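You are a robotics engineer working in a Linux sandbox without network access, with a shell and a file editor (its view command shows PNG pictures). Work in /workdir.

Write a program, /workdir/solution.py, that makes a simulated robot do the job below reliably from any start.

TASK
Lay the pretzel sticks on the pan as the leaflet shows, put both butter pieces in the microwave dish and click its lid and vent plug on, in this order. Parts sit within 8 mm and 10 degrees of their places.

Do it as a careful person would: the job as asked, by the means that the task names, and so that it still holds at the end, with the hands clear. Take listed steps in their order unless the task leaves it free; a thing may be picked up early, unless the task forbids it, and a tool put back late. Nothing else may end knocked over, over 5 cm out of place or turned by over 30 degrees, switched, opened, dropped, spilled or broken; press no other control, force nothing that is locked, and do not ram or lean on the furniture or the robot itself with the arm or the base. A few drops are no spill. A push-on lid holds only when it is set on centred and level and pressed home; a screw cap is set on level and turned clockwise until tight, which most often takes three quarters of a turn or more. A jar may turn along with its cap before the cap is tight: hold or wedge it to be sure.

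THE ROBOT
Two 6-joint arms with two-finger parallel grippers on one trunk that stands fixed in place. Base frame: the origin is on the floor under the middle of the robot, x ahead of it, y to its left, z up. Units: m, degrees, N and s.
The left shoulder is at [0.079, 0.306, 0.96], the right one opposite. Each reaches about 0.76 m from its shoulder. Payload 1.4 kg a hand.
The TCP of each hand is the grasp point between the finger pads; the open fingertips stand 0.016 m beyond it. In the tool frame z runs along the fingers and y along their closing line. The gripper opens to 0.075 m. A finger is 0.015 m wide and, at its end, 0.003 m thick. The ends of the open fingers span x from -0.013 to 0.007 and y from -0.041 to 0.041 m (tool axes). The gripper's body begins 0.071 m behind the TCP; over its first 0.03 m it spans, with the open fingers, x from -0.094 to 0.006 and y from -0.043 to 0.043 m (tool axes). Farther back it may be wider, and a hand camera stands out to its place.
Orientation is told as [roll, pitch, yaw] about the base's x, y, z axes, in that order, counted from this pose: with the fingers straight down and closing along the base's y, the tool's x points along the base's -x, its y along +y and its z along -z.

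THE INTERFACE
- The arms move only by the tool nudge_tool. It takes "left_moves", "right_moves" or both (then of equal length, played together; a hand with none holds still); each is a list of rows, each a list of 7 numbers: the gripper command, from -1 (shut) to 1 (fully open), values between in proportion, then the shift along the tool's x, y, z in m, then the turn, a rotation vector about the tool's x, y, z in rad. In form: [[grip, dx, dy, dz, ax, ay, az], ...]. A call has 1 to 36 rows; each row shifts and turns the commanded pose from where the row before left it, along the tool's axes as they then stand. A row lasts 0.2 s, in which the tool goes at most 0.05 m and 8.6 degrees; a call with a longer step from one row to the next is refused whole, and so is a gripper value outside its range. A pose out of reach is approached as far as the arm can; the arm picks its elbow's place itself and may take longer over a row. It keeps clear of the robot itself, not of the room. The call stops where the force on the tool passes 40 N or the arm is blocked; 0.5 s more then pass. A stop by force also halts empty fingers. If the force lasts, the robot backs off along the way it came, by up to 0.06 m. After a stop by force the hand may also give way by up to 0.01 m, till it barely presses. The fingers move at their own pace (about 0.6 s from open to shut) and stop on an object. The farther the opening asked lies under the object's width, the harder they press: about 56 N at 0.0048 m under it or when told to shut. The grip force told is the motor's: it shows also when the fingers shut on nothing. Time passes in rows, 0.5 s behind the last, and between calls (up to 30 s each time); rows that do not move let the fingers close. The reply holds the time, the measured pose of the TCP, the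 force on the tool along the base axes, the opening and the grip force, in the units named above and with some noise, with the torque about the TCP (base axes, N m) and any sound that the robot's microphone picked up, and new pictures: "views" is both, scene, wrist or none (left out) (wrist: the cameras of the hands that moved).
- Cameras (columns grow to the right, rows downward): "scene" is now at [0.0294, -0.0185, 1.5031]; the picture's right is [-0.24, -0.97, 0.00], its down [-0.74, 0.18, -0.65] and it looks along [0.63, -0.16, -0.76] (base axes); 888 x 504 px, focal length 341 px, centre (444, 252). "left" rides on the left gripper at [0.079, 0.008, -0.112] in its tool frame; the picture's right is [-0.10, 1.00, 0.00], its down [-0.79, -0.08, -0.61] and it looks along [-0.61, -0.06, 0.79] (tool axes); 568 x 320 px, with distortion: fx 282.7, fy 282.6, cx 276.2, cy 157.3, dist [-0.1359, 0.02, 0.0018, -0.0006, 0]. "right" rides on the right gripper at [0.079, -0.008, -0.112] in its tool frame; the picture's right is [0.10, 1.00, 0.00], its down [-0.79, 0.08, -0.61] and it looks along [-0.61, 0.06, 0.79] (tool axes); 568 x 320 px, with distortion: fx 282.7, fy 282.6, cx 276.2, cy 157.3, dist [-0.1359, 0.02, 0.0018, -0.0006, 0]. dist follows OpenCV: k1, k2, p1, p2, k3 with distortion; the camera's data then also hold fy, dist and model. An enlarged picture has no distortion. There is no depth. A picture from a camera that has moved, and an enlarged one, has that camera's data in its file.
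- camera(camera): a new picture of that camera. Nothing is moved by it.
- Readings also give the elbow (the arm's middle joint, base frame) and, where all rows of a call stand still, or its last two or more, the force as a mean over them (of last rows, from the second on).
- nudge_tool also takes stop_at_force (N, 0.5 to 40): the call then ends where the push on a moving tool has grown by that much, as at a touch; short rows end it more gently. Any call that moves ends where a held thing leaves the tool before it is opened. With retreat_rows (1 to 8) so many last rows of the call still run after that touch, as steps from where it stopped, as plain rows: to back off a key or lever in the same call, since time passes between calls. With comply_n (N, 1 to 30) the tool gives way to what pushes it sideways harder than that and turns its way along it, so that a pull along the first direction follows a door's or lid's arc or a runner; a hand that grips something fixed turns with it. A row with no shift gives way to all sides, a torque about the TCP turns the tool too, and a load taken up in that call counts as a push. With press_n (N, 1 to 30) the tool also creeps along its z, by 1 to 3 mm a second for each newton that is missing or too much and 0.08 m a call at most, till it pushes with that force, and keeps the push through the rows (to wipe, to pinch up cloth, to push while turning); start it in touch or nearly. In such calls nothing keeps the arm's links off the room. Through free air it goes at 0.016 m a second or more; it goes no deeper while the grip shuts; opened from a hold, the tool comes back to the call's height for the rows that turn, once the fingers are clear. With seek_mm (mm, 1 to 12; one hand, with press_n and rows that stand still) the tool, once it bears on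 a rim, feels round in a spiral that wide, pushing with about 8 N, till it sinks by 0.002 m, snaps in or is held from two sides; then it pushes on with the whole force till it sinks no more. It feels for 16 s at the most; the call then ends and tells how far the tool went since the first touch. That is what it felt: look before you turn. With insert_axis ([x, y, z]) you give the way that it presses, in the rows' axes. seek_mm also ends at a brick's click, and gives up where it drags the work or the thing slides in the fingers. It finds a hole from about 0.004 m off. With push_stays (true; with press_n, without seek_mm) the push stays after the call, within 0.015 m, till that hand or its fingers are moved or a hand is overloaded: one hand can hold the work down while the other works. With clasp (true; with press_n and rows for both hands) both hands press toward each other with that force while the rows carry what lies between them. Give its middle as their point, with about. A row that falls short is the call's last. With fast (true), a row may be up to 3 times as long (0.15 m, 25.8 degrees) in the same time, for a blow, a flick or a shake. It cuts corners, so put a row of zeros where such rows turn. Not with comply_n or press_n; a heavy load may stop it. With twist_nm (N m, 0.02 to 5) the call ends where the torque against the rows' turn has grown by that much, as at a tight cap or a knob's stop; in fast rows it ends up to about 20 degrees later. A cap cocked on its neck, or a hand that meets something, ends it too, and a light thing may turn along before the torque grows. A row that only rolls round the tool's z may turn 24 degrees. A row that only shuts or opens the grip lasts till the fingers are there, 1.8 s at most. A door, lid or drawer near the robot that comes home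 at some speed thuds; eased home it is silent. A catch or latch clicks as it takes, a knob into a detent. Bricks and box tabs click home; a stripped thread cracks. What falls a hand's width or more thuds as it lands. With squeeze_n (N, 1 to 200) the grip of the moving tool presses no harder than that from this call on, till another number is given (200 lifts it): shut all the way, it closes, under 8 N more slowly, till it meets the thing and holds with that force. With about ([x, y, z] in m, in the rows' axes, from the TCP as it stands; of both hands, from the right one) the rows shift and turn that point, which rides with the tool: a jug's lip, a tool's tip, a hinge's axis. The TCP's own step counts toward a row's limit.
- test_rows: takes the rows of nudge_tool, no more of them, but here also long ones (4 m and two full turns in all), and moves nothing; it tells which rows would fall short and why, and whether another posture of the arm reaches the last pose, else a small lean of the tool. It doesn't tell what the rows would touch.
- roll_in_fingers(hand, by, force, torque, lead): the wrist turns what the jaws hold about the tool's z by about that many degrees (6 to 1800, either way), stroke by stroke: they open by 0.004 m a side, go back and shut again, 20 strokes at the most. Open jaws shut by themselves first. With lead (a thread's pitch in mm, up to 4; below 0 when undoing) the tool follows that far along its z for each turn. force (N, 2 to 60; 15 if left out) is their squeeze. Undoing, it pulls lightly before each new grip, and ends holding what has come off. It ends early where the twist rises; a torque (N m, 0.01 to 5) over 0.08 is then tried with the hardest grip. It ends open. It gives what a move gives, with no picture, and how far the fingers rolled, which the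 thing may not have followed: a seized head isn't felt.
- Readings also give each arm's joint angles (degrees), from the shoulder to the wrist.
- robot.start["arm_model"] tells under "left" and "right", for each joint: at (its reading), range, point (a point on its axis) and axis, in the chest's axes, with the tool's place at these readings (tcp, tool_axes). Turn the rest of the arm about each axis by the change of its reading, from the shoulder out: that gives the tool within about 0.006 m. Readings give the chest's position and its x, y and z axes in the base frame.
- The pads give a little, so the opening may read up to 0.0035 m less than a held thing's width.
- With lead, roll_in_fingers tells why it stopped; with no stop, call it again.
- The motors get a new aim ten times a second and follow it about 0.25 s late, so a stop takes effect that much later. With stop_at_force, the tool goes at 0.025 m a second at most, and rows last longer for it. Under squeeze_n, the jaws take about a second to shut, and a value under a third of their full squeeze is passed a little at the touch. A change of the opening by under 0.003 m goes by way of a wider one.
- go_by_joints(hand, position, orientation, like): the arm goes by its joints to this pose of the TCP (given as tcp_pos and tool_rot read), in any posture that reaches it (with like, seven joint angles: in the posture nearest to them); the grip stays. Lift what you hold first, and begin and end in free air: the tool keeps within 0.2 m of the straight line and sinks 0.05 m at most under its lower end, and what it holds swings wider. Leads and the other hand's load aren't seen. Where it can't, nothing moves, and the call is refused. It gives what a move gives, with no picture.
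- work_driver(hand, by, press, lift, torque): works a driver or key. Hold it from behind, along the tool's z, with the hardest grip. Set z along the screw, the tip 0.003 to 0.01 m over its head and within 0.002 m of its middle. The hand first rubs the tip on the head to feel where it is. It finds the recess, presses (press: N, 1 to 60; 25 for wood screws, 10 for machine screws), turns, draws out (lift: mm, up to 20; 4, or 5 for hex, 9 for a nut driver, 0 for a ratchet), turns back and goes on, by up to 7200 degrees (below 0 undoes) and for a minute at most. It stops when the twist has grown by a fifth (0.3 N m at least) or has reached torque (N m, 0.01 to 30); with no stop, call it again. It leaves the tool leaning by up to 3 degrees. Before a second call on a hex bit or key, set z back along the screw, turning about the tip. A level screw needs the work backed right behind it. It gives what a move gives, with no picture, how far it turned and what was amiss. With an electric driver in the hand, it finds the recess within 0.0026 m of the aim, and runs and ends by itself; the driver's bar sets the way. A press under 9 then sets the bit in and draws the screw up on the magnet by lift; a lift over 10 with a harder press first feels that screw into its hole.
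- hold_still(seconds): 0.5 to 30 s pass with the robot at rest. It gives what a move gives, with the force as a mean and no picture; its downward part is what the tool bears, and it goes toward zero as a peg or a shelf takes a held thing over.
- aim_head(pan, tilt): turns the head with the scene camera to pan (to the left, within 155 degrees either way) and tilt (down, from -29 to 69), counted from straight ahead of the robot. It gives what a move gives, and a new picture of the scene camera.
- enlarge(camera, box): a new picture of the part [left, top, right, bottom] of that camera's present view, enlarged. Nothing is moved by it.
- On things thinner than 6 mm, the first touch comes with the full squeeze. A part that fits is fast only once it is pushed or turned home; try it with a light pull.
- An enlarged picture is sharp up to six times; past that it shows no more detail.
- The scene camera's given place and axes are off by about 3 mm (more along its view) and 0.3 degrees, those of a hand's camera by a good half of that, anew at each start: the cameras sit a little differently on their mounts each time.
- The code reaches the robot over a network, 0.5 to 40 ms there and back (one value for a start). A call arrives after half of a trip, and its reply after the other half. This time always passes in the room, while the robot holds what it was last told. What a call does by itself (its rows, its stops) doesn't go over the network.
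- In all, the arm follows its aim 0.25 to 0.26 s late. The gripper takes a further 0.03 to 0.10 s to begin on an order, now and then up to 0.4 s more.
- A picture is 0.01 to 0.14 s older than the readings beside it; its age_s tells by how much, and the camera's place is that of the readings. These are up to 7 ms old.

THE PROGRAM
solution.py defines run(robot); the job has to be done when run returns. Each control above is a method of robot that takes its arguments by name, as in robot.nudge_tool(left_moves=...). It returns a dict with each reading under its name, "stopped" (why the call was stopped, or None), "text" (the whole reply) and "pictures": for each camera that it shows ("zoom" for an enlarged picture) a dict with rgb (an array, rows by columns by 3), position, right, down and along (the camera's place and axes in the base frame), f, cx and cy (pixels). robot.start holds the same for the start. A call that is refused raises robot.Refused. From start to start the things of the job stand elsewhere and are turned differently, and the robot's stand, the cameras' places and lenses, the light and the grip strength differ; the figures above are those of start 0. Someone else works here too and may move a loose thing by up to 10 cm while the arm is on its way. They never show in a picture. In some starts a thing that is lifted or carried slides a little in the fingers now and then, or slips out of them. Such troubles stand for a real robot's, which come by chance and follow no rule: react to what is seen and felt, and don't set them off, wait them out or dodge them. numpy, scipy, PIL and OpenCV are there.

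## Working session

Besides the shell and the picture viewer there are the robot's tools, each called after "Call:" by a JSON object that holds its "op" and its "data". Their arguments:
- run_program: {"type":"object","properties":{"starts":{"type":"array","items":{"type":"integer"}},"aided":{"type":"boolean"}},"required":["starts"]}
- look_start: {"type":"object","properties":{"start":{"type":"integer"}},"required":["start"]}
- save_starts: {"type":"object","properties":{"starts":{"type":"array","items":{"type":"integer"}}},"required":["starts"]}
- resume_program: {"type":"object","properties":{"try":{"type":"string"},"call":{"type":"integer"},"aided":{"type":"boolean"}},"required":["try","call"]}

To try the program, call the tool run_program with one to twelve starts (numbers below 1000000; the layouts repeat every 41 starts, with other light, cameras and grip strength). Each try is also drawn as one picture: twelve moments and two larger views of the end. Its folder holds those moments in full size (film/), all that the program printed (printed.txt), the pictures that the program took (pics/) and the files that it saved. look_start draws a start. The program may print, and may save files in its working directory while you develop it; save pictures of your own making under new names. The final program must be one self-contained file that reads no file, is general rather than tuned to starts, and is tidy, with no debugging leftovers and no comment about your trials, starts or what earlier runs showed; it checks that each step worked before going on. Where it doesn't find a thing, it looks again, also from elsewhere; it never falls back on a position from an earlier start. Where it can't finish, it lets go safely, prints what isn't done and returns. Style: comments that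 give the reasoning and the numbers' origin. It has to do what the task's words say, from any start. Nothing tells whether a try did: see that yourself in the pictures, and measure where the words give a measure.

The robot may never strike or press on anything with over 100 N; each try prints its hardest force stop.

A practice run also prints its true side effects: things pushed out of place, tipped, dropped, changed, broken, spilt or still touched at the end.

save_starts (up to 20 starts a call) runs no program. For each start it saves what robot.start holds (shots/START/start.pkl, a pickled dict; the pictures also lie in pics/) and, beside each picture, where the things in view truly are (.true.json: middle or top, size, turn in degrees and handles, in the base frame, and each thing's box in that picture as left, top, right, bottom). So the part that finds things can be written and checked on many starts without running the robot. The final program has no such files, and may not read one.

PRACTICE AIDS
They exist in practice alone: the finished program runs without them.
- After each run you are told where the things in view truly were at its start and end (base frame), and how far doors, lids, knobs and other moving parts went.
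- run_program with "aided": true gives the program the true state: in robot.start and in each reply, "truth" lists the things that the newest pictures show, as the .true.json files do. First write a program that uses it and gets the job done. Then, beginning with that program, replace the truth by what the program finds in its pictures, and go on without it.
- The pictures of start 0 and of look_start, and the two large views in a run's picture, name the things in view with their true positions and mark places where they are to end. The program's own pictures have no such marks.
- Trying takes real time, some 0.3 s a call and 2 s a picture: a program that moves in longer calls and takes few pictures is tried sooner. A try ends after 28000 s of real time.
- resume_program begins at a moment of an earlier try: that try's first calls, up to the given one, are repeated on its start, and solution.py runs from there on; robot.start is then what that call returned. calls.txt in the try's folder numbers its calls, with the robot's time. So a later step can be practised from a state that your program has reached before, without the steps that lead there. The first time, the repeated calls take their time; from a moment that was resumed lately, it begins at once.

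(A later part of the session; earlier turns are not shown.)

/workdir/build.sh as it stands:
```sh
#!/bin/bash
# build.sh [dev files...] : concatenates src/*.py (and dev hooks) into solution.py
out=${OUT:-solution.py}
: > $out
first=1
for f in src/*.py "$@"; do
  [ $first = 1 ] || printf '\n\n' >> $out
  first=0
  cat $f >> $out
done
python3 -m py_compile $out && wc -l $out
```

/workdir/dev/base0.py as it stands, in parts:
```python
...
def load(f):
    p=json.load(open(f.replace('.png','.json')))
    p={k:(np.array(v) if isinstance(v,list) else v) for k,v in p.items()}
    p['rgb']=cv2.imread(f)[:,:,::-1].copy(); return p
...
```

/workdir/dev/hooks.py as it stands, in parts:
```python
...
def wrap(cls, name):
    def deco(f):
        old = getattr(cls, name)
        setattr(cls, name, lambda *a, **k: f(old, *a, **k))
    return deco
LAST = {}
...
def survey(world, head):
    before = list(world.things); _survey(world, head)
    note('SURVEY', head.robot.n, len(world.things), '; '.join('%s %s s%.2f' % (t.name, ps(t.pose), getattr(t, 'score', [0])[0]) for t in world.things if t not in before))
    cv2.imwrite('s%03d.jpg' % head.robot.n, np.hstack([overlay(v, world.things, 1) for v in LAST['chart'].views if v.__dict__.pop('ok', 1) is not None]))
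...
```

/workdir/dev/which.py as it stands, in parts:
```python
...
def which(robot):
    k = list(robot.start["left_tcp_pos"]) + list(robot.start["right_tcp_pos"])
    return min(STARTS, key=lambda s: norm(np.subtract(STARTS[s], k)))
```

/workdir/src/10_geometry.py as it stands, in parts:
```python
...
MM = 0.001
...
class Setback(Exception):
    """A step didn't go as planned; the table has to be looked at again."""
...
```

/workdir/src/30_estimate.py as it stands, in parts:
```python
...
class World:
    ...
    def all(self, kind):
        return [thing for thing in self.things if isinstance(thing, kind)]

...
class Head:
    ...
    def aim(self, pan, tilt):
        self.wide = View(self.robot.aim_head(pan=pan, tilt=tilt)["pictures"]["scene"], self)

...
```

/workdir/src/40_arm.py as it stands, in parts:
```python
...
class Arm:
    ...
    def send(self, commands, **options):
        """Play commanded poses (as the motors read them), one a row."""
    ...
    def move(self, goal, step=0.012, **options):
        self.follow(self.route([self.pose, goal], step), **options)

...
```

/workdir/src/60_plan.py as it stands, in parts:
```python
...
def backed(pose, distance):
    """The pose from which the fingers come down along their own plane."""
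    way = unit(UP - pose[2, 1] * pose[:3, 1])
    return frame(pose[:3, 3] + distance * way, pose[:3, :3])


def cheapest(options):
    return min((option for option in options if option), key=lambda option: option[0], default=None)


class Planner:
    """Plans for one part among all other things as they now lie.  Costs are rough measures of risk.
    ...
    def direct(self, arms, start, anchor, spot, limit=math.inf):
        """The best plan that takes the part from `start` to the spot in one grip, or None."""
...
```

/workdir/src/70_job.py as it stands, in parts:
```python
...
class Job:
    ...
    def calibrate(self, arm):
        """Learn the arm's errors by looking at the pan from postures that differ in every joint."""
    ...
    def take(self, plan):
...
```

```bash
cd /workdir && cat src/50_*.py; cat dev/hooks.py; cat dev/x1.py; cat dev/lg.sh
```

```text
# ---------------------------------------------------------------------------------------------
# Finding the things with the head camera
# ---------------------------------------------------------------------------------------------

WOOD = (0.25, 0.41)                 # the table's colour
TABLE_DEPTH, TABLE_WIDTH = 0.47, 1.04   # of the part that this job uses, from the front left corner
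FAINT, CLEAR = 0.03, 0.09           # scores of finds: things in full view get 0.07 to 0.8, clutter up to 0.07


def blur(image, sigma):
    return cv2.GaussianBlur(np.asarray(image, np.float32), (0, 0), sigma)


def level_grid(xs, ys):
    return np.stack(np.meshgrid(xs, ys, [TABLE], indexing="ij"), -1)[:, :, 0]


def find_corner(view):
    """(x, y) of the table's front left corner: where the wood ends towards the robot and to the left."""
    xs, ys = np.arange(0.1, 0.9, 0.002), np.arange(-0.3, 0.9, 0.002)
    tone = tones(np.nan_to_num(view.sample(view.rgb, view.project(level_grid(xs, ys)))))
    wood = likeness(tone[..., 1:], WOOD, 0.15) > 0.5
    rows = np.flatnonzero(wood[:, ys < 0.3].mean(1) > 0.5)
    if not len(rows):
        raise Setback("the table is not to be seen")
    # The top's front face shows too, for about 1 cm; it is darker than the top.
    strip = slice(rows[0], rows[0] + 14)
    front = rows[0] + 2 + np.diff(np.median(tone[strip][:, ys < 0.3, 0], axis=1))[1:].argmax()
    columns = np.flatnonzero(wood[front:front + 30].mean(0) > 0.3)
    return np.array([xs[front], ys[columns[-1]]])


def ground_under(points, supports):
    """Height of the topmost solid at each point's x and y."""
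    heights, middle = np.full(len(points), TABLE), points.mean(0)
    for box in supports:
        if box.distance(middle) < 0.13:
            inside = box.distance(np.c_[points[:, :2], np.full(len(points), box.pose[2, 3])]) <= 0
            heights[inside] = np.maximum(heights[inside], box.top)
    return heights


def resting(kind, x, y, yaw, supports):
    """The pose in which a part comes to rest there: its sole on the lowest plane that clears the ground."""
    ground = ground_under(apply(flat(x, y, TABLE, yaw), kind.sole), supports)
    height, rise_x, rise_y = ground.max(), 0, 0
    if np.ptp(ground) > 0 and kind is not Plug:
        corners = np.array([(1, *corner, level) for level in np.unique(ground)
                            for corner in cv2.convexHull(np.float32(kind.sole[ground == level, :2]))[:, 0]])
        sideways = 0 if issubclass(kind, Stick) else 0.7
        height, rise_x, rise_y = linprog([1, 0, 0], A_ub=-corners[:, :3], b_ub=-corners[:, 3],
                                         bounds=[(0, 2), (-0.7, 0.7), (-sideways, sideways)]).x
    return flat(x, y, height + kind.foot, yaw) @ frame(rotation=turn(np.arctan((rise_y, -rise_x, 0))))


def plug_stance(view, plug, supports):
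    """The best fit among the ways a plug can rest: on its stem, on its head, on both, or on its side."""
    ground, fits = ground_under(plug.centre[None], supports)[0], []
    for tilt, height, turns in ((0, Plug.foot, 1), (180, HEAD_HALF, 1), (64, 0.0125, 8), (90, HEAD_RADIUS, 8)):
        for yaw in np.arange(turns) * 2 * math.pi / turns:
            pose = flat(*view.slide(plug.centre, ground + height), yaw) @ frame(rotation=turn((0, tilt * DEG, 0)))
            fits.append(Fit(view, plug, pose, np.diag(spread((2, 2, 0), (0, 0, 15 * (turns > 1))) ** 2)))
    # From above, standing and upturned look alike; standing is far likelier.
    return max(fits, key=lambda fit: fit.quality * (1.15 if fit is fits[0] else 1))


def specks(view):
    """Density of small dark spots: where brightness curves upward in every direction."""
    (xx, xy), (_, yy) = map(np.gradient, np.gradient(np.log(view.rgb.sum(2) + 24)))
    return blur((xx + yy) / 2 - np.hypot((xx - yy) / 2, xy) > 0.02, 3)


class Chart:
    """The table as from above: enlarged views, resampled on its plane."""
    step = 0.002

    def __init__(self, head, corner):
        self.head, self.corner = head, corner
        self.views = [head.zoom(apply(flat(*corner, TABLE), [(x, y, 0) for x in (-0.04, TABLE_DEPTH) for y in ys]))
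                      for ys in ((0.04, -0.66), (-0.34, -TABLE_WIDTH))]
        self.points = level_grid(corner[0] + np.arange(-0.04, TABLE_DEPTH, self.step),
                                 corner[1] + np.arange(-TABLE_WIDTH, 0.04, self.step))
        left, right = (view.sample(np.dstack([view.rgb, specks(view)]), view.project(self.points))
                       for view in self.views)
        layers = np.nan_to_num(np.where(np.isfinite(left), left, right))
        tone, self.specks = tones(layers[..., :3]), np.minimum(layers[..., 3] / 0.05, 1)
        # The wood is the measure of the camera's colour cast and of the uneven light.
        head.cast = np.median(tone[likeness(tone[..., 1:], WOOD, 0.08) > 0.5][:, 1:], axis=0) - WOOD
        self.chroma = blur(tone[..., 1:] - head.cast, 0.7)
        wood = likeness(self.chroma, WOOD, 0.04) + 1e-4
        self.light = tone[..., 0] - blur(tone[..., 0] * wood, 0.07 / self.step) / blur(wood, 0.07 / self.step)
        # Edges by their direction, as twice its angle, so that clutter averages out.
        slopes = np.gradient(tone * (1, 2, 2), axis=(0, 1))
        doubled = ((slopes[0] + 1j * slopes[1]) ** 2).sum(2)
        self.edges = np.complex64(doubled / (np.abs(doubled) + 0.05 ** 2))
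        self.open = np.ones(wood.shape, np.float32)     # where no part has been found yet
        self.leaflets = self.find_leaflets()
        self.bare = self.open.copy()                    # where nothing at all has

    def find_leaflets(self):
        """Boxes for the cards that stand at the back, leaning away by 15 degrees or more."""
        paper = (likeness(self.chroma, (0.01, 0.03), 0.07) > 0.5) & (self.points[..., 0] > self.corner[0] + 0.3)
        boxes = []
        for outline in cv2.findContours(np.uint8(paper), cv2.RETR_EXTERNAL, cv2.CHAIN_APPROX_NONE)[0]:
            hull = cv2.convexHull(outline)
            if cv2.contourArea(hull) * self.step ** 2 < 0.01 or hull[..., 1].max() < len(paper) - 9:
                continue
            cv2.fillConvexPoly(self.open, hull, 0)
            corners = [self.points[row, column] for column, row in cv2.approxPolyDP(hull, 3, True)[:, 0]]
            sides = [(a, b) for a, b in zip(corners, np.roll(corners, 1, 0)) if abs(a[1] - b[1]) > 0.12]
            if sides:
                a, b = sorted(min(sides, key=lambda side: side[0][0] + side[1][0]), key=lambda end: end[1])
                foot = flat(*(a + b) / 2, math.atan2(a[0] - b[0], b[1] - a[1]))
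                card = Box.between((0, -norm(b - a) / 2, 0), (0.1, norm(b - a) / 2, 0.28))
                boxes.append(card.at(foot @ frame(rotation=turn((0, 15 * DEG, 0)))))
        return boxes

    def view_of(self, point):
        return self.views[int(point[1] < self.corner[1] - TABLE_WIDTH / 2)]

    def cells(self, points):
        """Where points show on the chart, as (column, row)."""
        return (self.views[0].slide(points, TABLE) - self.points[0, 0])[:, 1::-1] / self.step

    def surface(self, kind):
        """How much each cell looks like the kind's surface, 0 to 1."""
        own = likeness(self.chroma, kind.colour, kind.tint)
        if kind in (Plug, ButterBoard, SaltedStick):
            own *= np.clip(self.light / 0.3, 0, 1)      # brighter than the wood, unlike the pan
        if kind is RyeStick:
            own *= self.specks                          # its colour is nearly the wood's
        if kind is ButterBoard:
            own = np.maximum(own, 0.7 * likeness(self.chroma, Butter.colour, Butter.tint))
        if kind is Plug:                                # even on white, it stands out from its shadow
            disc = cv2.getStructuringElement(cv2.MORPH_ELLIPSE, (15, 15))
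            own *= np.minimum(cv2.morphologyEx(blur(self.light, 0.7), cv2.MORPH_TOPHAT, disc) / 0.12, 1)
        return own if issubclass(kind, Part) else own * self.bare

    def leads(self, kind, surface):
        """Likely places of the kind's top face, by its surface and outline: (score, point on the table, yaw)."""
        half_x, half_y, radius, height = kind.face
        above = self.views[0].eye[2] - TABLE
        step = self.step * (above - kind.foot - height) / above
        size = [fft.next_fast_len(n + int(half_x / step)) for n in surface.shape]
        reach = int(math.hypot(half_x, half_y) / step) + 4
        ticks = np.arange(-reach, reach + 1) * step
        plane = level_grid(ticks, ticks)
        spectra = fft.fft2(self.edges, size), fft.fft2(surface * self.open, size)
        # Parts lie any way round; the pan, dish and boards stand roughly along the table.
        turns = (0, math.pi) if issubclass(kind, Part) else (60 * DEG, 120 * DEG)
        yaws, scores = np.arange(*turns, 0.008 / half_x) if half_x > radius else [0.0], []
        for yaw in yaws:
            distance = Box(flat(0, 0, 0, yaw), (half_x - radius, half_y - radius, 9), radius).distance(plane)
            slopes = np.gradient(distance / step)
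            ring, inside = np.exp(-0.5 * (distance / 0.002) ** 2), distance < -0.002
            kernels = ring * (slopes[0] - 1j * slopes[1]) ** 2 / ring.sum(), inside / inside.sum()
            outline, filled = (fft.ifft2(spectrum * fft.fft2(np.complex64(kernel), size)).real
                               for spectrum, kernel in zip(spectra, kernels))
            scores.append(np.roll(outline * filled, (-reach, -reach), (0, 1))[:surface.shape[0], :surface.shape[1]])
        best, which = np.max(scores, 0), np.argmax(scores, 0)
        peaks = np.argwhere(best == cv2.dilate(best, np.ones((9, 9))))
        peaks = sorted(map(tuple, peaks), key=lambda peak: -best[peak])[:3 + 2 * kind.count]
        return [(best[peak], self.points[peak], yaws[which[peak]]) for peak in peaks if best[peak] > best.max() / 4]

    def lay(self, kind, point, height, yaw, supports):
        """The resting pose in which the point at that height over the thing's origin shows at `point`."""
        view = self.view_of(point)
        if not issubclass(kind, Part):
            return flat(*view.slide(point, TABLE + height)[:2], TABLE, yaw)
        # Most likely it lies on the table, a board or the floor of the pan or dish ...
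        floors, z = [box for box in supports if min(box.half[:2]) > 0.015 and box.top < TABLE + 0.015], TABLE
        for _ in range(3):
            pose = resting(kind, *view.slide(point, z + height)[:2], yaw, floors)
            z = pose[2, 3]
        core = apply(pose, sole(kind.face[0] - 0.005, kind.face[1] - 0.005, -kind.foot / 2))
        if np.all(ground_under(core, supports) < core[:, 2]):
            return pose
        # ... but if something is in its way there, it lies on that: go down the line of sight.
        z = TABLE + 0.1
        while True:
            pose = resting(kind, *view.slide(point, z + height)[:2], yaw, supports)
            if pose[2, 3] > z - 0.0005:
                return pose
            z = max(pose[2, 3], z - 0.008)

    def claim(self, thing):
        """Keep later finds from making use of what this thing explains."""
        view = self.view_of(thing.centre)
        cells = self.cells(apply(thing.pose, thing.edges(apply(inv(thing.pose), view.eye))[:, :3]))
        hull, line = cv2.convexHull(np.int32(np.round(cells))), np.zeros(self.open.shape, np.uint8)
        cv2.fillConvexPoly(self.open if isinstance(thing, Part) else self.bare, hull, 0)
        if isinstance(thing, ButterBoard):              # its white corners would pass for the plug
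            self.edges[cv2.polylines(line, [hull], True, 1, 3) > 0] = 0

    def share(self, thing, surface):
        """How much of the thing's top looks like it and isn't claimed by another."""
        half_x, half_y, _, height = thing.face
        top = Box(flat(*thing.centre + height * UP, yaw_of(thing.pose)), (half_x - 0.005, half_y - 0.006, 0)).grid(half_y / 3)
        return np.nan_to_num(View.sample(surface * self.open, self.cells(top)[None])).mean()

    def find(self, kind, count, supports):
        """Up to so many things of a kind, best first: (score, thing)."""
        surface, guesses, found = self.surface(kind), [], []
        for score, point, yaw in self.leads(kind, surface):
            thing = kind(self.lay(kind, point, kind.face[3], yaw, supports))
            for _ in range(2):
                fit = Fit(self.view_of(point), thing, thing.pose, np.diag(spread((3, 3, 0), (0, 0, 3)) ** 2))
                thing.pose = self.lay(kind, fit.pose[:3, 3], 0, yaw_of(fit.pose), supports)
            if kind is Plug and fit.quality < 0.6:
                fit = plug_stance(self.view_of(point), thing, supports)
                thing.pose = fit.pose
            if kind is Dish:
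                thing.pose = max((thing.pose, thing.pose @ flat(0, 0, 0, math.pi)), key=self.divider_shows)
            guesses.append((math.sqrt(score) * fit.quality, thing))
        while guesses and len(found) < count:
            scores = [score * self.share(thing, surface) for score, thing in guesses]
            if max(scores) < FAINT:
                break
            found.append((max(scores), guesses.pop(np.argmax(scores))[1]))
            self.claim(found[-1][1])
        return found

    def divider_shows(self, pose):
        """How much brighter than its surroundings the place of the dish's white divider is."""
        before, on, after = (View.sample(self.light, self.cells(apply(pose, sole(0, 0.01, 0.008) + (DIVIDER + x, 0, 0)))[None]).mean()
                             for x in (-0.008, 0, 0.008))
        return on - max(before, after)


def merge(known, finds, view):
    """The things of one kind, from those known before and the new finds.

    One that hasn't moved keeps its finer estimate.  One that isn't found is taken to be hidden
    where it was, unless a clear find elsewhere accounts for it.
    """
    left, kept, new = list(known), [], []
    for score, find in finds:
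        same = [old for old in left if old.shows_as(find, view)][:1]
        left = [old for old in left if old not in same]
        kept += same
        new += [] if same else [(score, find)]
    others = sorted(new + [(CLEAR, old) for old in left], key=lambda entry: -entry[0])
    return kept + [thing for _, thing in others]


def survey(world, head):
    """Find everything anew."""
    head.wide.refresh()
    world.corner = find_corner(head.wide)
    chart = Chart(head, world.corner)
    world.fixed = furniture(world.corner) + chart.leaflets
    covered = [thing for lid in world.all(Lid) if not lid.holder for thing in world.all((Dish, Butter))
               if ground_under(thing.centre[None], lid.boxes())[0] > TABLE + DISH_RIM]
    held, found = [thing for thing in world.things if thing.holder], []
    for kind in (Pan, DoughBoard, Dish, ButterBoard, Lid, WholeButter, HalfButter, SaltedStick, RyeStick, Plug):
        known = [thing for thing in world.all(kind) if thing not in held]
        count = kind.count - sum(isinstance(thing, kind) for thing in held)
        if known and known[0] in covered:
            chart.claim(known[0])
            found += known
        elif count:
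            supports = [box for other in found if not isinstance(other, (Stick, Butter)) for box in other.boxes()]
            found += merge(known, chart.find(kind, count, supports + [world.fixed[1]]), head.wide)[:count]
    for thing in world.things:
        if thing not in found + held:
            world.forget(thing)
    world.things = found + held
    for thing in found:
        if thing not in world.slots:
            # Its height and tilt are sure, unless it lies at the edge of something.
            supports = [box for other in found if other is not thing for box in other.boxes()]
            around = apply(thing.pose, sole(thing.face[0], thing.face[1] - 0.005, 0))
            unsure = isinstance(thing, Part) and np.ptp(ground_under(around, supports)) > 0
            world.enter(thing, spread((8, 8, 2), (3, 3, 5)) if unsure else spread((8, 8, 0.3), (0.2, 0.2, 5)))
            world.observe(chart.view_of(thing.centre), thing, 0.1)
# ---- dev hooks ----
import pickle, time, traceback
np.set_printoptions(precision=1, suppress=True, linewidth=220)
LOG = open('log.txt', 'w'); REC = []; VIEWS = []; T0 = time.time()
def note(*a): print(*a, file=LOG, flush=True)
def mmdeg(t): return np.round(t / spread(1, 1), 1)
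def ps(p): return '(%.3f %.3f %.3f y%.0f t%.0f)' % (*p[:3, 3], yaw_of(p) / DEG, tilt_of(p) / DEG)
def ts(p): return '(%.3f %.3f %.3f p%.0f y%.0f r%.0f)' % (*p[:3, 3], *tool_angles(p) / DEG)
class Spy:
    def __init__(s, r): s.r = r; s.start = r.start; s.Refused = r.Refused; s.n = 0
    def __getattr__(s, name):
        def call(**k):
            rep = getattr(s.r, name)(**k); s.n += 1
            REC.append((s.n, name, k, {a: b for a, b in rep.items() if a != 'pictures'}))
            extra = [l for l in rep['text'].split('\n') if l and not l.startswith(('clock', 'left', 'right', 'chest', 'head'))]
            if name == 'nudge_tool' and (extra or rep['stopped']): note('   !!', s.n, rep['stopped'], extra)
            return rep
        return call
def overlay(view, things, scale):
    im = cv2.resize(np.clip(view.rgb, 0, 255).astype(np.uint8)[:, :, ::-1], None, fx=scale, fy=scale, interpolation=cv2.INTER_CUBIC)
    view.refresh()
    for t in things:
        e = t.edges(apply(inv(t.place), view.eye))
        for u, v in (view.project(apply(t.place, e[:, :3])) + .5) * scale - .5:
            if abs(u) < 5000 and abs(v) < 5000: cv2.circle(im, (int(round(u)), int(round(v))), 1 if scale > 1 else 0, (0, 0, 255) if t in getattr(view, 'ok', things) else (255, 255, 0), -1)
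    return im
def wrap(cls, name):
    def deco(f):
        old = getattr(cls, name)
        setattr(cls, name, lambda *a, **k: f(old, *a, **k))
    return deco
LAST = {}
@wrap(Fit, '__init__')
def _(old, s, *a, **k): old(s, *a, **k); LAST['fit'] = s
@wrap(World, 'loosen')
def _(old, s, *a, **k): old(s, *a, **k); LAST['loose'] = '~'
@wrap(World, 'observe')
def _(old, s, view, thing, *a, **k):
    LAST['loose'] = ''; ok = old(s, view, thing, *a, **k); f = LAST['fit']
    view.ok = getattr(view, 'ok', []) + [thing] * bool(ok)
    if f.seen >= 20:
        LAST.setdefault('obs', []).append('%s%s%s %d/%.2f/%.1f' % ('' if ok else 'x', LAST['loose'], ''.join(c for c in type(thing).__name__ if c.isupper()) if sum(c.isupper() for c in type(thing).__name__) > 1 else type(thing).__name__, f.seen, f.quality, norm(f.twist[:3]) * 1e3))
    return ok
@wrap(Job, 'look')
def _(old, s, arm, *need, **k):
    LAST['obs'] = []; p0 = arm.pose.copy(); LAST['views'] = []
    try: return old(s, arm, *need, **k)
    finally:
        note('   look', s.robot.n, 'd', mmdeg(twist_to(arm.pose, p0)), '|', ', '.join(LAST['obs']), '| held %s' % mmdeg(twist_to(arm.held.pose, LAST.get('held0', arm.held.pose))) if arm.held else '')
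        for n, v in LAST['views']:
            cv2.imwrite('v%03d.jpg' % n, overlay(v, s.world.things, 1.6 if v.rgb.shape[1] < 600 else 1.01), [cv2.IMWRITE_JPEG_QUALITY, 85])
            VIEWS.append(dict(n=n, arm=arm.name, eye=v.pose, tool=arm.pose, gap=arm.gap, cast=arm.cast, things=[(type(t).__name__, t.place, t.holder is not None) for t in s.world.things]))
for nm in ('look', 'look_closely'):
    @wrap(Arm, nm)
    def _(old, s, *a, **k):
        v = old(s, *a, **k); LAST.setdefault('views', []).append((s.robot.n, v)); return v
@wrap(Arm, 'follow')
def _(old, s, poses, *a, **k):
    try: return old(s, poses, *a, **k)
    finally: note('  ', s.name[0], s.robot.n, 'n%d' % len(poses), ts(poses[-1]), 'miss', mmdeg(twist_to(s.pose, poses[-1])), 'F', s.force, 'gap %.1f' % (s.gap * 1e3), k or '')
@wrap(Arm, 'grip')
def _(old, s, *a, **k):
    try: return old(s, *a, **k)
    finally: note('   grip', s.robot.n, a, k, 'gap %.1f' % (s.gap * 1e3))
@wrap(Job, 'take')
def _(old, s, p):
    note('TAKE', s.robot.n, p.part.name, ps(p.part.place), p.arm.name, 'cost %.1f' % p.cost, 'grasp', ts(p.grasp), 'to', p.anchor and p.anchor.name, ps(p.spot), 't=%.0f' % (time.time() - T0))
    r = old(s, p); LAST['held0'] = p.part.pose.copy(); return r
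@wrap(Job, 'berth')
def _(old, s, *a, **k):
    b = old(s, *a, **k)
    txt = '   berth c%.1f lean %.0f lift %.1f open %.0f' % (b.cost, tilt_of(b.turn) / DEG, b.lift * 1e3, b.opening * 1e3)
    note(txt); return b
@wrap(Job, 'calibrate')
def _(old, s, arm):
    old(s, arm); e = arm.errors
    note('CAL', arm.name, 'off', e[OFFSET] / DEG, 'play', e[PLAY] / DEG * 10, 'sag', e[SAG] / DEG, 'base', mmdeg(e[BASE]), 'mount', mmdeg(e[MOUNT]), 'cast', arm.cast * 100, 'head', mmdeg(s.head.error))
@wrap(Setback, '__init__')
def _(old, s, *a): old(s, *a); note('SETBACK', *a)
@wrap(Chart, '__init__')
def _(old, s, *a): old(s, *a); LAST['chart'] = s
@wrap(Chart, 'find')
def _(old, s, *a):
    r = old(s, *a)
    for score, t in r: t.score = [score]
    return r
@wrap(World, 'sound')
def _(old, s, view, part, *a):
    p = part.pose; old(s, view, part, *a)
    if part.pose is not p: note('SOUND', part.name, ps(p), '->', ps(part.pose))
_survey = survey
def survey(world, head):
    before = list(world.things); _survey(world, head)
    note('SURVEY', head.robot.n, len(world.things), '; '.join('%s %s s%.2f' % (t.name, ps(t.pose), getattr(t, 'score', [0])[0]) for t in world.things if t not in before))
    cv2.imwrite('s%03d.jpg' % head.robot.n, np.hstack([overlay(v, world.things, 1) for v in LAST['chart'].views if v.__dict__.pop('ok', 1) is not None]))
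def truth_report(robot):
    """aided only: true offsets of the parts from their places"""
    T = {}
    for n, name, k, rep in REC[::-1]:
        if name == 'enlarge' and k['camera'] == 'scene' and 'truth' in rep:
            for t in rep['truth']: T[t['name'], tuple(t['centre'])] = t
        elif T: break
    T = list(T.values()); out = []
    P = lambda t: flat(*t['centre'], t['yaw'] * DEG)
    for anchor, names in (('fluted pan', ('pretzel',)), ('microwave dish', ('butter stick', 'lid', 'vent plug'))):
        for a in [t for t in T if t['name'] == anchor]:
            for t in T:
                if any(n in t['name'] for n in names):
                    L = inv(P(a)) @ P(t)
                    out.append('%s[%.0f %.0f %.0f y%.0f t%d]' % (t['name'][:2], *L[:3, 3] * 1e3, (yaw_of(L) / DEG + 45) % 90 - 45, t['tilt']))
    if out: note('TRUTH', *out)
def run(robot):
    robot = Spy(robot)
    try: Job(robot).do()
    except Exception: note(traceback.format_exc()); print('CRASH')
    truth_report(robot); note('END calls', robot.n, 't=%.0f' % (time.time() - T0), 'cpu %.0f' % time.process_time())
    pickle.dump((REC, VIEWS), open('rec.pkl', 'wb'))
@wrap(Job, 'undone')
def _(old, s):
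    return [st for st in old(s) if (st.kind is SaltedStick if which(s.robot) == 1 else not isinstance(st.anchor, Pan))]
@wrap(Job, 'look')
def _(old, s, arm, *a, **k):
    v = old(s, arm, *a, **k)
    if isinstance(arm.held, Plug): cv2.imwrite('z%03d.jpg' % s.robot.n, overlay(arm.look_closely(v, arm.held.centre, 80), s.world.things, 1.01))
    return v
@wrap(Job, 'do')
def _(old, s):
    if which(s.robot) != 7: return old(s)
    arm = s.arms[0]; arm.move(tool_pose((0.4, 0.3, 0.95)), 0.045)
    import re
    for y, z, p, yaw in itertools.product((0.3, 0.15, 0.0), (0.74, 0.8, 0.92), (0, 15, 40), (0, 90)):
        last, rows, P = arm.command, [], [tool_pose((x, y, z), p * DEG, -yaw * DEG) for x in np.arange(0.40, 0.06, -0.01)]
        for c in P:
            rows.append([1.0, *map(float, twist_to(inv(last) @ c, np.eye(4)))]); last = c
        t = s.robot.test_rows(left_moves=rows)['text']; m = re.search(r'rows? (\d+)', t)
        k = int(m.group(1)) - 1 if m else -1
        B = moved_balls(P[k], hand_balls(75, 1)); j = arm.posture(P[k])
        note('PROBE', y, z, p, yaw, 'x %.2f' % P[k][0, 3], 'minx %.3f' % (B[:, 0] - B[:, 3]).min(), 'post %.3f' % (furniture((1, 1))[-1].distance(B[:, :3]) - B[:, 3]).min(), 'ok' if arm.solve(P[k]) is not None else 'NO', (re.findall(r'row \d+: ([^;]*)', t) + [''])[0][-30:])
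#!/bin/bash
# lg.sh run from to [width] : log lines between call numbers
python3 - "$@" <<'P'
import sys,re
run,a,b=sys.argv[1],int(sys.argv[2]),int(sys.argv[3]); w=int(sys.argv[4]) if len(sys.argv)>4 else 190; n=0
for l in open(f'/workdir/runs/{run}/log.txt'):
    m=re.match(r'\s*(?:[lr]|look|grip|TAKE|SHOVE|SURVEY|!!) (\d+)',l)
    if m: n=int(m.group(1))
    if a<=n<=b:
        l=re.sub(r' +',' ',l.strip()).replace('[ ','[').replace(' ]',']'); l=re.sub(r'(?<![\d])0\.(?=\d)','.',l); print(l[:w])
P
```

```bash
cd /workdir && ls runs/ | tail -12; ls runs/013_start55 | head -8; cat dev/grips.py; cat dev/t3.py; cat dev/which.py | cut -c1-300; cat dev/ed.py
```

```text
011_start6
012_start1
012_start3
012_start4
012_start6
012_start7
013_start44
013_start45
013_start55
013_start66
013_start71
013_start73
calls.txt
film
film.png
log.txt
pics
printed.txt
rec.pkl
s005.jpg
import pickle,sys,re,numpy as np
for run in sys.argv[1:]:
    R,V=pickle.load(open(f'runs/{run}/rec.pkl','rb')); log=open(f'runs/{run}/log.txt').read(); print(run)
    takes=[(int(m[0]),m[1][:2],m[2],m[3]) for m in re.findall(r'TAKE (\d+) (\w+).*grasp \((\S+) \S+ \S+ (p\S+)',log)]
    for i,(n,name,k,rep) in enumerate(R):
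        if 'squeeze_n' in k:
            h='left' if 'left_moves' in k else 'right'; seq=[]; tl=[]
            for m,nm,kk,r in R[i:]:
                if nm=='nudge_tool':
                    if kk.get(h+'_moves',[[-1]])[0][0]>k[h+'_moves'][-1][0]+.03: break
                    g='%.1f'%(r[h+'_finger_gap']*1e3)
                    if not seq or not seq[-1].startswith(g): seq.append(g+'/%.0f'%r[h+'_gripper_force'])
                if nm=='camera' and 'truth' in r:
                    v=[v for v in V if v['n']==m]
                    if v:
                        tool=v[0]['tool']; t=min(r['truth'],key=lambda t:np.linalg.norm(np.array(t['centre'])-tool[:3,3])); d=np.array(t['centre'])-tool[:3,3]
                        f=-tool[:3,0]*(1,1,0); f/=np.linalg.norm(f); tl.append('(%.0f %.0f t%d)'%(d@f*1e3,d[2]*1e3,t['tilt']))
            print(' ',n,*[t for t in takes if t[0]<n][-1][1:],' '.join(seq),*tl)
exec(open('/workdir/dev/lib.py').read())
def ts(p): return '(%.3f %.3f p%.0f y%.0f r%.0f)' % (*p[:2, 3], *tool_angles(p) / DEG)
def setup(s):
    st=pickle.load(open(f'shots/{s}/start.pkl','rb')); job=Job(FakeRobot([st])); w=job.world
    T=true_things(s)
    rest=[t for t in T if t['name']=='plug rest']
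    if not rest: return None
    w.corner=np.array(rest[0]['centre'][:2])+(-.058,.643); w.fixed=furniture(w.corner)
    for t in sorted([t for t in T if t['name'] in KINDS],key=lambda t:issubclass(KINDS[t['name']],Part)):
        k=KINDS[t['name']]; c=t['centre']
        sup=[b for o in w.things if not isinstance(o,Part) for b in o.boxes()]+[w.fixed[1]]
        pose=resting(k,c[0],c[1],t['yaw']*DEG,sup) if issubclass(k,Part) else flat(c[0],c[1],TABLE,t['yaw']*DEG)
        if k is Plug and t['tilt']>20: pose=flat(c[0],c[1],TABLE+.0125,t['yaw']*DEG)@frame(rotation=turn((0,t['tilt']*DEG,0)))
        w.things.append(k(pose))
    return job
if __name__=='__main__':
  for s in map(int,sys.argv[1:]):
    job=setup(s); t0=time.time(); out=[]
    try:
      if not job: raise Setback('norest')
      skip=0
      for _ in range(24):
        steps=[x for x in job.undone() if x.parts][skip:]
        if not steps: break
        p=job.plan(steps[0]); nm=''.join(c for c in steps[0].kind.__name__ if c.isupper())[0]
        if not p: out.append(nm+':NONE%s'%[x.centre[:2].round(2) for x in steps[0].parts]); skip+=1; continue
        if type(p).__name__=='Shove':
            out.append('%s%s%.0f>shove'%(nm,p.arm.name[0],p.cost)); p.part.pose=p.result; continue
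        out.append('%s%s%.0f%s'%(nm,p.arm.name[0],p.cost,'' if p.anchor else '>'))
        p.part.pose=p.anchor.place@p.spot if p.anchor else p.spot
        if p.anchor: job.clicked.add(type(p.part))
    except Setback as e: out.append(str(e))
    print(s,*out,'%.0fs'%(time.time()-t0),flush=True)
STARTS = {0: [0.388, 0.425, 0.945, 0.27, -0.287, 0.998], 1: [0.366, 0.464, 0.952, 0.329, -0.214, 0.979], 2: [0.261, 0.467, 1.007, 0.309, -0.127, 1.0], 3: [0.305, 0.384, 0.948, 0.36, -0.297, 0.949], 4: [0.378, 0.443, 0.943, 0.307, -0.249, 1.009], 5: [0.301, 0.401, 0.995, 0.306, -0.248, 1.026], 6: [0.
def which(robot):
    k = list(robot.start["left_tcp_pos"]) + list(robot.start["right_tcp_pos"])
    return min(STARTS, key=lambda s: norm(np.subtract(STARTS[s], k)))
def sub(f,a,b,n=1):
    import glob
    f=glob.glob(f'/workdir/src/{f}*.py')[0] if isinstance(f,int) else f
    s=open(f).read(); assert s.count(a)>=1,(f,a); assert n==0 or s.count(a)==1,('many',f,a)
    open(f,'w').write(s.replace(a,b))
```

View /workdir/start0/pics/000_scene.png

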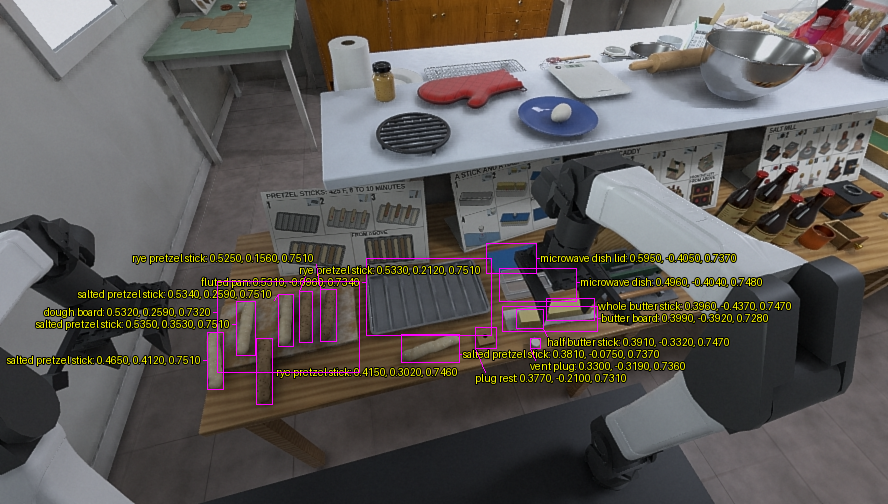

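```bash
cd /workdir && python3 dev/grips.py 013_start55 013_start71 013_start44 013_start73 | cut -c1-220; cat runs/013_start55/printed.txt | tail -8
```

```text
013_start55
  40 sa -0.022 p35 21.4/6 (19 -8 t0) (15 -11 t4) (16 -10 t4)
  71 sa -0.005 p20 20.2/8 18.9/7 (4 -9 t1) (2 -9 t1) (2 -8 t1)
  94 sa -0.004 p10 22.1/5 (-0 -12 t0) (-3 -10 t1) (-2 -11 t0)
  121 sa -0.004 p10 22.1/4 (1 -12 t1) (-1 -12 t7) (-0 -12 t7)
  143 ry -0.004 p10 21.8/12 20.5/8 (7 -10 t0) (-1 -10 t0) (-2 -11 t0)
  173 ry -0.019 p15 22.1/6 (15 -8 t0) (16 -8 t0) (15 -8 t0)
  197 ry -0.033 p0 0.0/0
  208 ry -0.004 p15 0.0/12
  223 ry 0.012 p0 19.2/9 18.9/7 (-15 -19 t109) (-12 -19 t126) (-12 -19 t126)
  246 ry -0.004 p15 19.2/11 16.6/7 (7 -8 t144) (4 -8 t144) (3 -9 t144)
  274 wh -0.005 p15 29.4/12 (10 -16 t11) (10 -16 t1)
013_start71
  38 sa -0.005 p20 21.1/6 (2 -8 t1) (-2 -8 t1) (-2 -7 t1)
  64 sa -0.007 p35 21.1/6 (12 -9 t0) (6 -10 t0) (6 -9 t1)
  92 sa -0.022 p40 22.0/5 22.3/5 (18 -9 t0) (18 -9 t16) (18 -9 t16)
  120 sa -0.022 p40 19.8/7 (20 -8 t0) (20 -8 t0) (20 -8 t0)
  148 sa -0.037 p40 20.1/9 (39 -13 t18) (40 -13 t27) (40 -12 t27)
  174 sa -0.021 p30 22.3/4 (17 -10 t0) (18 -10 t0) (18 -10 t1)
  201 ry -0.004 p15 22.0/5 (-1 -8 t0) (-4 -8 t1) (-5 -8 t0)
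  225 sa -0.022 p40 19.8/12 16.7/5 (20 -25 t6) (22 -23 t2) (22 -22 t2)
  249 sa -0.022 p40 19.5/5 (26 -20 t10) (30 -17 t3) (30 -15 t2)
  277 sa -0.037 p40 0.0/24
  288 sa -0.037 p40 18.3/8 (35 -17 t10) (35 -18 t3) (36 -18 t4)
  312 ry -0.022 p35 22.0/6 (27 -11 t0) (20 -12 t1) (21 -11 t0)
  337 ry -0.037 p40 22.3/4 (32 -11 t0) (32 -12 t0) (32 -12 t1)
  362 ry -0.022 p35 22.0/5 (17 -10 t1) (17 -10 t0) (18 -9 t1)
  387 wh -0.005 p15 29.8/10 (-6 -13 t0) (15 -13 t5) (14 -13 t7) (15 -13 t6)
  421 ha -0.005 p25 29.5/12 (14 -13 t0) (-5 -15 t7) (-5 -14 t6)
013_start44
  37 sa -0.004 p15 21.4/6 (5 -8 t9) (4 -8 t2) (3 -8 t3)
  59 sa -0.021 p30 21.4/6 20.1/7 (17 -9 t0) (15 -25 t44) (18 -20 t28) (23 -14 t17)
013_start73
Setback: the salted stick is not where it was expected
Setback: there is no room for the fingers round the salted stick
Setback: the fingers missed the rye stick
Setback: the fingers missed the rye stick
Setback: the whole butter stick is not where it was expected
```

```bash
cd /workdir && python3 - <<'E'
import pickle
R,V=pickle.load(open('runs/013_start55/rec.pkl','rb'))
keys=set(); 
for n,name,k,rep in R:
    for t in rep.get('truth',[]):
        keys|=set(t)
print(keys)
for n,name,k,rep in R[::-1]:
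    if 'truth' in rep and len(rep['truth'])>7:
        for t in rep['truth']:
            if 'pretzel' in t['name']: print(t)
        break
for n,name,k,rep in R:
    if 'heard' in rep['text']: print(n,name,[l for l in rep['text'].split('\n') if 'heard' in l])
print([r for r in R if r[0]==71][0][3]['text'])
print([r for r in R if r[0]==72][0][3]['text'])
E
dev/lg.sh 013_start55 66 80; ls runs/013_start55 | grep -v jpg; tail -5 runs/013_start55/calls.txt
```

```text
{'name', 'centre', 'foot_top_z', 'size', 'tilt', 'yaw'}
{'name': 'salted pretzel stick', 'centre': [0.468, -0.048, 0.741], 'size': [0.145, 0.027, 0.023], 'yaw': 0.0, 'tilt': 0, 'foot_top_z': [0.729, 0.752]}
{'name': 'rye pretzel stick', 'centre': [0.469, -0.089, 0.741], 'size': [0.145, 0.027, 0.023], 'yaw': 0.0, 'tilt': 0, 'foot_top_z': [0.729, 0.752]}
{'name': 'salted pretzel stick', 'centre': [0.47, 0.033, 0.741], 'size': [0.145, 0.027, 0.023], 'yaw': 0.0, 'tilt': 0, 'foot_top_z': [0.729, 0.752]}
{'name': 'rye pretzel stick', 'centre': [0.471, -0.008, 0.741], 'size': [0.145, 0.027, 0.023], 'yaw': 180.0, 'tilt': 0, 'foot_top_z': [0.729, 0.752]}
{'name': 'salted pretzel stick', 'centre': [0.468, -0.129, 0.741], 'size': [0.145, 0.027, 0.023], 'yaw': 0.0, 'tilt': 0, 'foot_top_z': [0.729, 0.752]}
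{'name': 'rye pretzel stick', 'centre': [0.471, 0.074, 0.741], 'size': [0.145, 0.027, 0.023], 'yaw': -180.0, 'tilt': 145, 'foot_top_z': [0.724, 0.758]}
{'name': 'salted pretzel stick', 'centre': [0.468, 0.117, 0.741], 'size': [0.145, 0.027, 0.023], 'yaw': 0.0, 'tilt': 0, 'foot_top_z': [0.729, 0.752]}
clock: 146.1
left_tcp_pos: [0.4526, 0.4932, 0.7576]
left_tool_rot: [3.0, -19.3, -0.9]
left_contact_force: [0.6, -1.0, 1.1]
left_mean force: [-0.33, -0.61, 1.43]
left_wrist_torque: [0.02, 0.06, 0.02]
left_finger_gap: 0.0202
left_gripper_force: 7.6
left_joint angles: [-26.0, 42.7, 0.0, 98.9, 19.8, 84.1, -25.4]
left_elbow: [0.2392, 0.387, 1.1539]
right_tcp_pos: [0.2009, -0.4919, 0.9759]
right_tool_rot: [1.4, -7.4, -25.7]
right_contact_force: [0.5, 0.1, -0.1]
right_mean force: [-0.22, 0.64, -0.34]
right_wrist_torque: [-0.03, 0.0, -0.03]
right_finger_gap: 0.0749
right_gripper_force: 0.0
right_joint angles: [-52.2, -4.4, 0.0, 108.9, 69.5, 85.4, -26.4]
right_elbow: [0.06, -0.3001, 1.223]
left joints allow a turn about the tool's z of: [90.0, -150.0]
chest position: [0.0, -0.0, 0.9602]
chest axes: [[1.0, 0.0, 0.0], [0.0, 1.0, 0.0], [0.0, 0.0, 1.0]]
head pan, tilt: [-0.1, 58.1]
clock: 147.4
left_tcp_pos: [0.4505, 0.4917, 0.7804]
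left_tool_rot: [2.8, -18.9, -0.9]
left_contact_force: [1.3, 0.7, -2.2]
left_wrist_torque: [0.0, -0.02, 0.03]
left_finger_gap: 0.0202
left_gripper_force: 7.9
left_joint angles: [-25.9, 39.6, 0.0, 98.2, 24.0, 84.1, -25.4]
left_elbow: [0.2291, 0.3819, 1.1631]
right_tcp_pos: [0.2009, -0.4919, 0.9759]
right_tool_rot: [1.5, -7.4, -25.7]
right_contact_force: [-0.3, 0.0, -0.3]
right_wrist_torque: [-0.05, -0.01, -0.04]
right_finger_gap: 0.0749
right_gripper_force: 0.1
right_joint angles: [-52.2, -4.4, 0.0, 108.9, 69.5, 85.4, -26.4]
right_elbow: [0.06, -0.3001, 1.223]
left joints allow a turn about the tool's z of: [90.0, -150.0]
chest position: [0.0, -0.0, 0.9602]
chest axes: [[1.0, 0.0, 0.0], [0.0, 1.0, 0.0], [0.0, 0.0, 1.0]]
head pan, tilt: [-0.1, 58.1]
l 66 n4 (.457 .486 .786 p20 y0 r-0) miss [3.2 .4 1.1 .2 -.3 -.1] F [-4.2 -1.7 1.1] gap 50.6
look 67 d [.4 .2 -0. 0. -.1 -0.] | DB 50/.84/.6, SS 35/.44/2.6, SS 64/.48/.5, SS 72/.45/1.1
l 68 n2 (.457 .486 .783 p20 y0 r-0) miss [3.4 .7 2.9 .2 -.3 -.1] F [-.3 -.7 .9] gap 44.5
l 69 n2 (.457 .486 .783 p20 y0 r-0) miss [1.5 -.1 .7 .1 -.2 .1] F [2.8 .9 .2] gap 44.5
l 70 n5 (.457 .486 .760 p20 y0 r-0) miss [0. 0. .9 0. -.2 .2] F [.1 -.1 1.4] gap 44.5
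grip 71 (0,) {'squeeze_n': 7} gap 20.2
l 72 n3 (.456 .486 .786 p20 y0 r-0) miss [-2.6 -1.4 -4.2 -.2 .4 -0.] F [1.3 .7 -2.2] gap 20.2
look 73 d [0. .4 -.3 -.1 -0. .1] | DB 43/.75/.7, SS 37/.46/2.5, SS 40/.43/.6, SS 76/.45/.8 | held [9.4 -0. -8.5 .1 -15.1 .3]
berth c7.6 lean 0 lift 6.0 open 32
l 74 n28 (.467 -.051 .801 p20 y0 r-0) miss [-.4 2.2 .3 -.2 .2 -.1] F [.6 .1 1.2] gap 18.9
look 75 d [.3 .3 -.7 -0. 0. .1] | Pan 154/.82/.8, Lid 109/.68/2.6, Dish 47/.85/.4, SS 66/.52/2.5, SS 40/.63/.7, xRS 30/.16/3.5 | held [.2 0. 0. -0. -0. -0.]
berth c7.7 lean 0 lift 6.0 open 32
l 76 n4 (.467 -.051 .772 p20 y0 r-0) miss [-.1 .4 -.4 -.2 .3 -0.] F [-1.7 .8 .4] gap 18.9
look 77 d [.3 .2 -.4 0. -0. -0.] | Pan 165/.78/.4, Lid 101/.62/1.8, Dish 35/.85/.7, SS 76/.38/2.7, SS 40/.68/.7 | held [.2 0. 0. -0. -.1 -0.]
berth c7.6 lean 0 lift 6.0 open 32
l 78 n1 (.467 -.051 .769 p20 y0 r-0) miss [-.8 1.3 -2.7 .2 .6 -.1] F [-4. 3.5 .2] gap 18.9
l 79 n1 (.467 -.051 .769 p20 y0 r-0) miss [.1 -.3 -.9 .2 -.1 .2] F [4.9 -3.3 -.9] gap 18.9
l 80 n4 (.467 -.051 .756 p20 y0 r-0) miss [-.5 0. .1 0. -0. 0.] F [1. -1.1 .7] gap 18.9
calls.txt
film
film.png
log.txt
pics
printed.txt
rec.pkl
solution.py
274 549.7 s nudge_tool
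275 551.0 s nudge_tool
276 551.1 s camera
277 554.2 s nudge_tool
278 554.3 s camera
```

```bash
cd /workdir && cat > dev/x1.py <<'E'
EXP = {2: (5, 22), 6: (6, 21), 7: (7, 20), 8: (8, 19), 9: (9, 18), 10: (10, 17), 11: (11, 16), 12: (12, 15)}
@wrap(Arm, 'grip')
def _(old, s, opening, **k):
    if 'squeeze_n' not in k: return old(s, opening, **k)
    X, Y = EXP[which(s.robot)]; out = []
    for o, q in ((0, 3), (0, X) if LAST['kind'] is SaltedStick else (Y * MM, 200), (0, 3)):
        old(s, o, squeeze_n=q); a = '%.1f/%.1f' % (s.gap * 1e3, REC[-1][3][s.name + '_gripper_force'])
        s.send([s.command] * 10); out.append('o%.0f q%d: %s %.1f/%.1f' % (o * 1e3, q, a, s.gap * 1e3, REC[-1][3][s.name + '_gripper_force']))
        old(s, 0.036)
    print(LAST['kind'].name, ' | '.join(out))
    s.move(backed(s.pose, 0.04))
    raise Setback('exp')
@wrap(Job, 'do')
def _(old, s):
    for arm in s.arms: arm.move(arm.park, 0.045)
    s.head.aim(0, 58); survey(s.world, s.head); arm = s.arms[0]; s.calibrate(arm)
    for kind in (SaltedStick, RyeStick):
        LAST['kind'] = kind
        plan = cheapest(Planner(s.world, p).direct([arm], p.place, None, p.place) for p in s.world.all(kind))
        try: s.take(plan)
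        except Setback as e: print(e)
E
./build.sh dev/hooks.py dev/which.py dev/x1.py
```

```text
1975 solution.py
```

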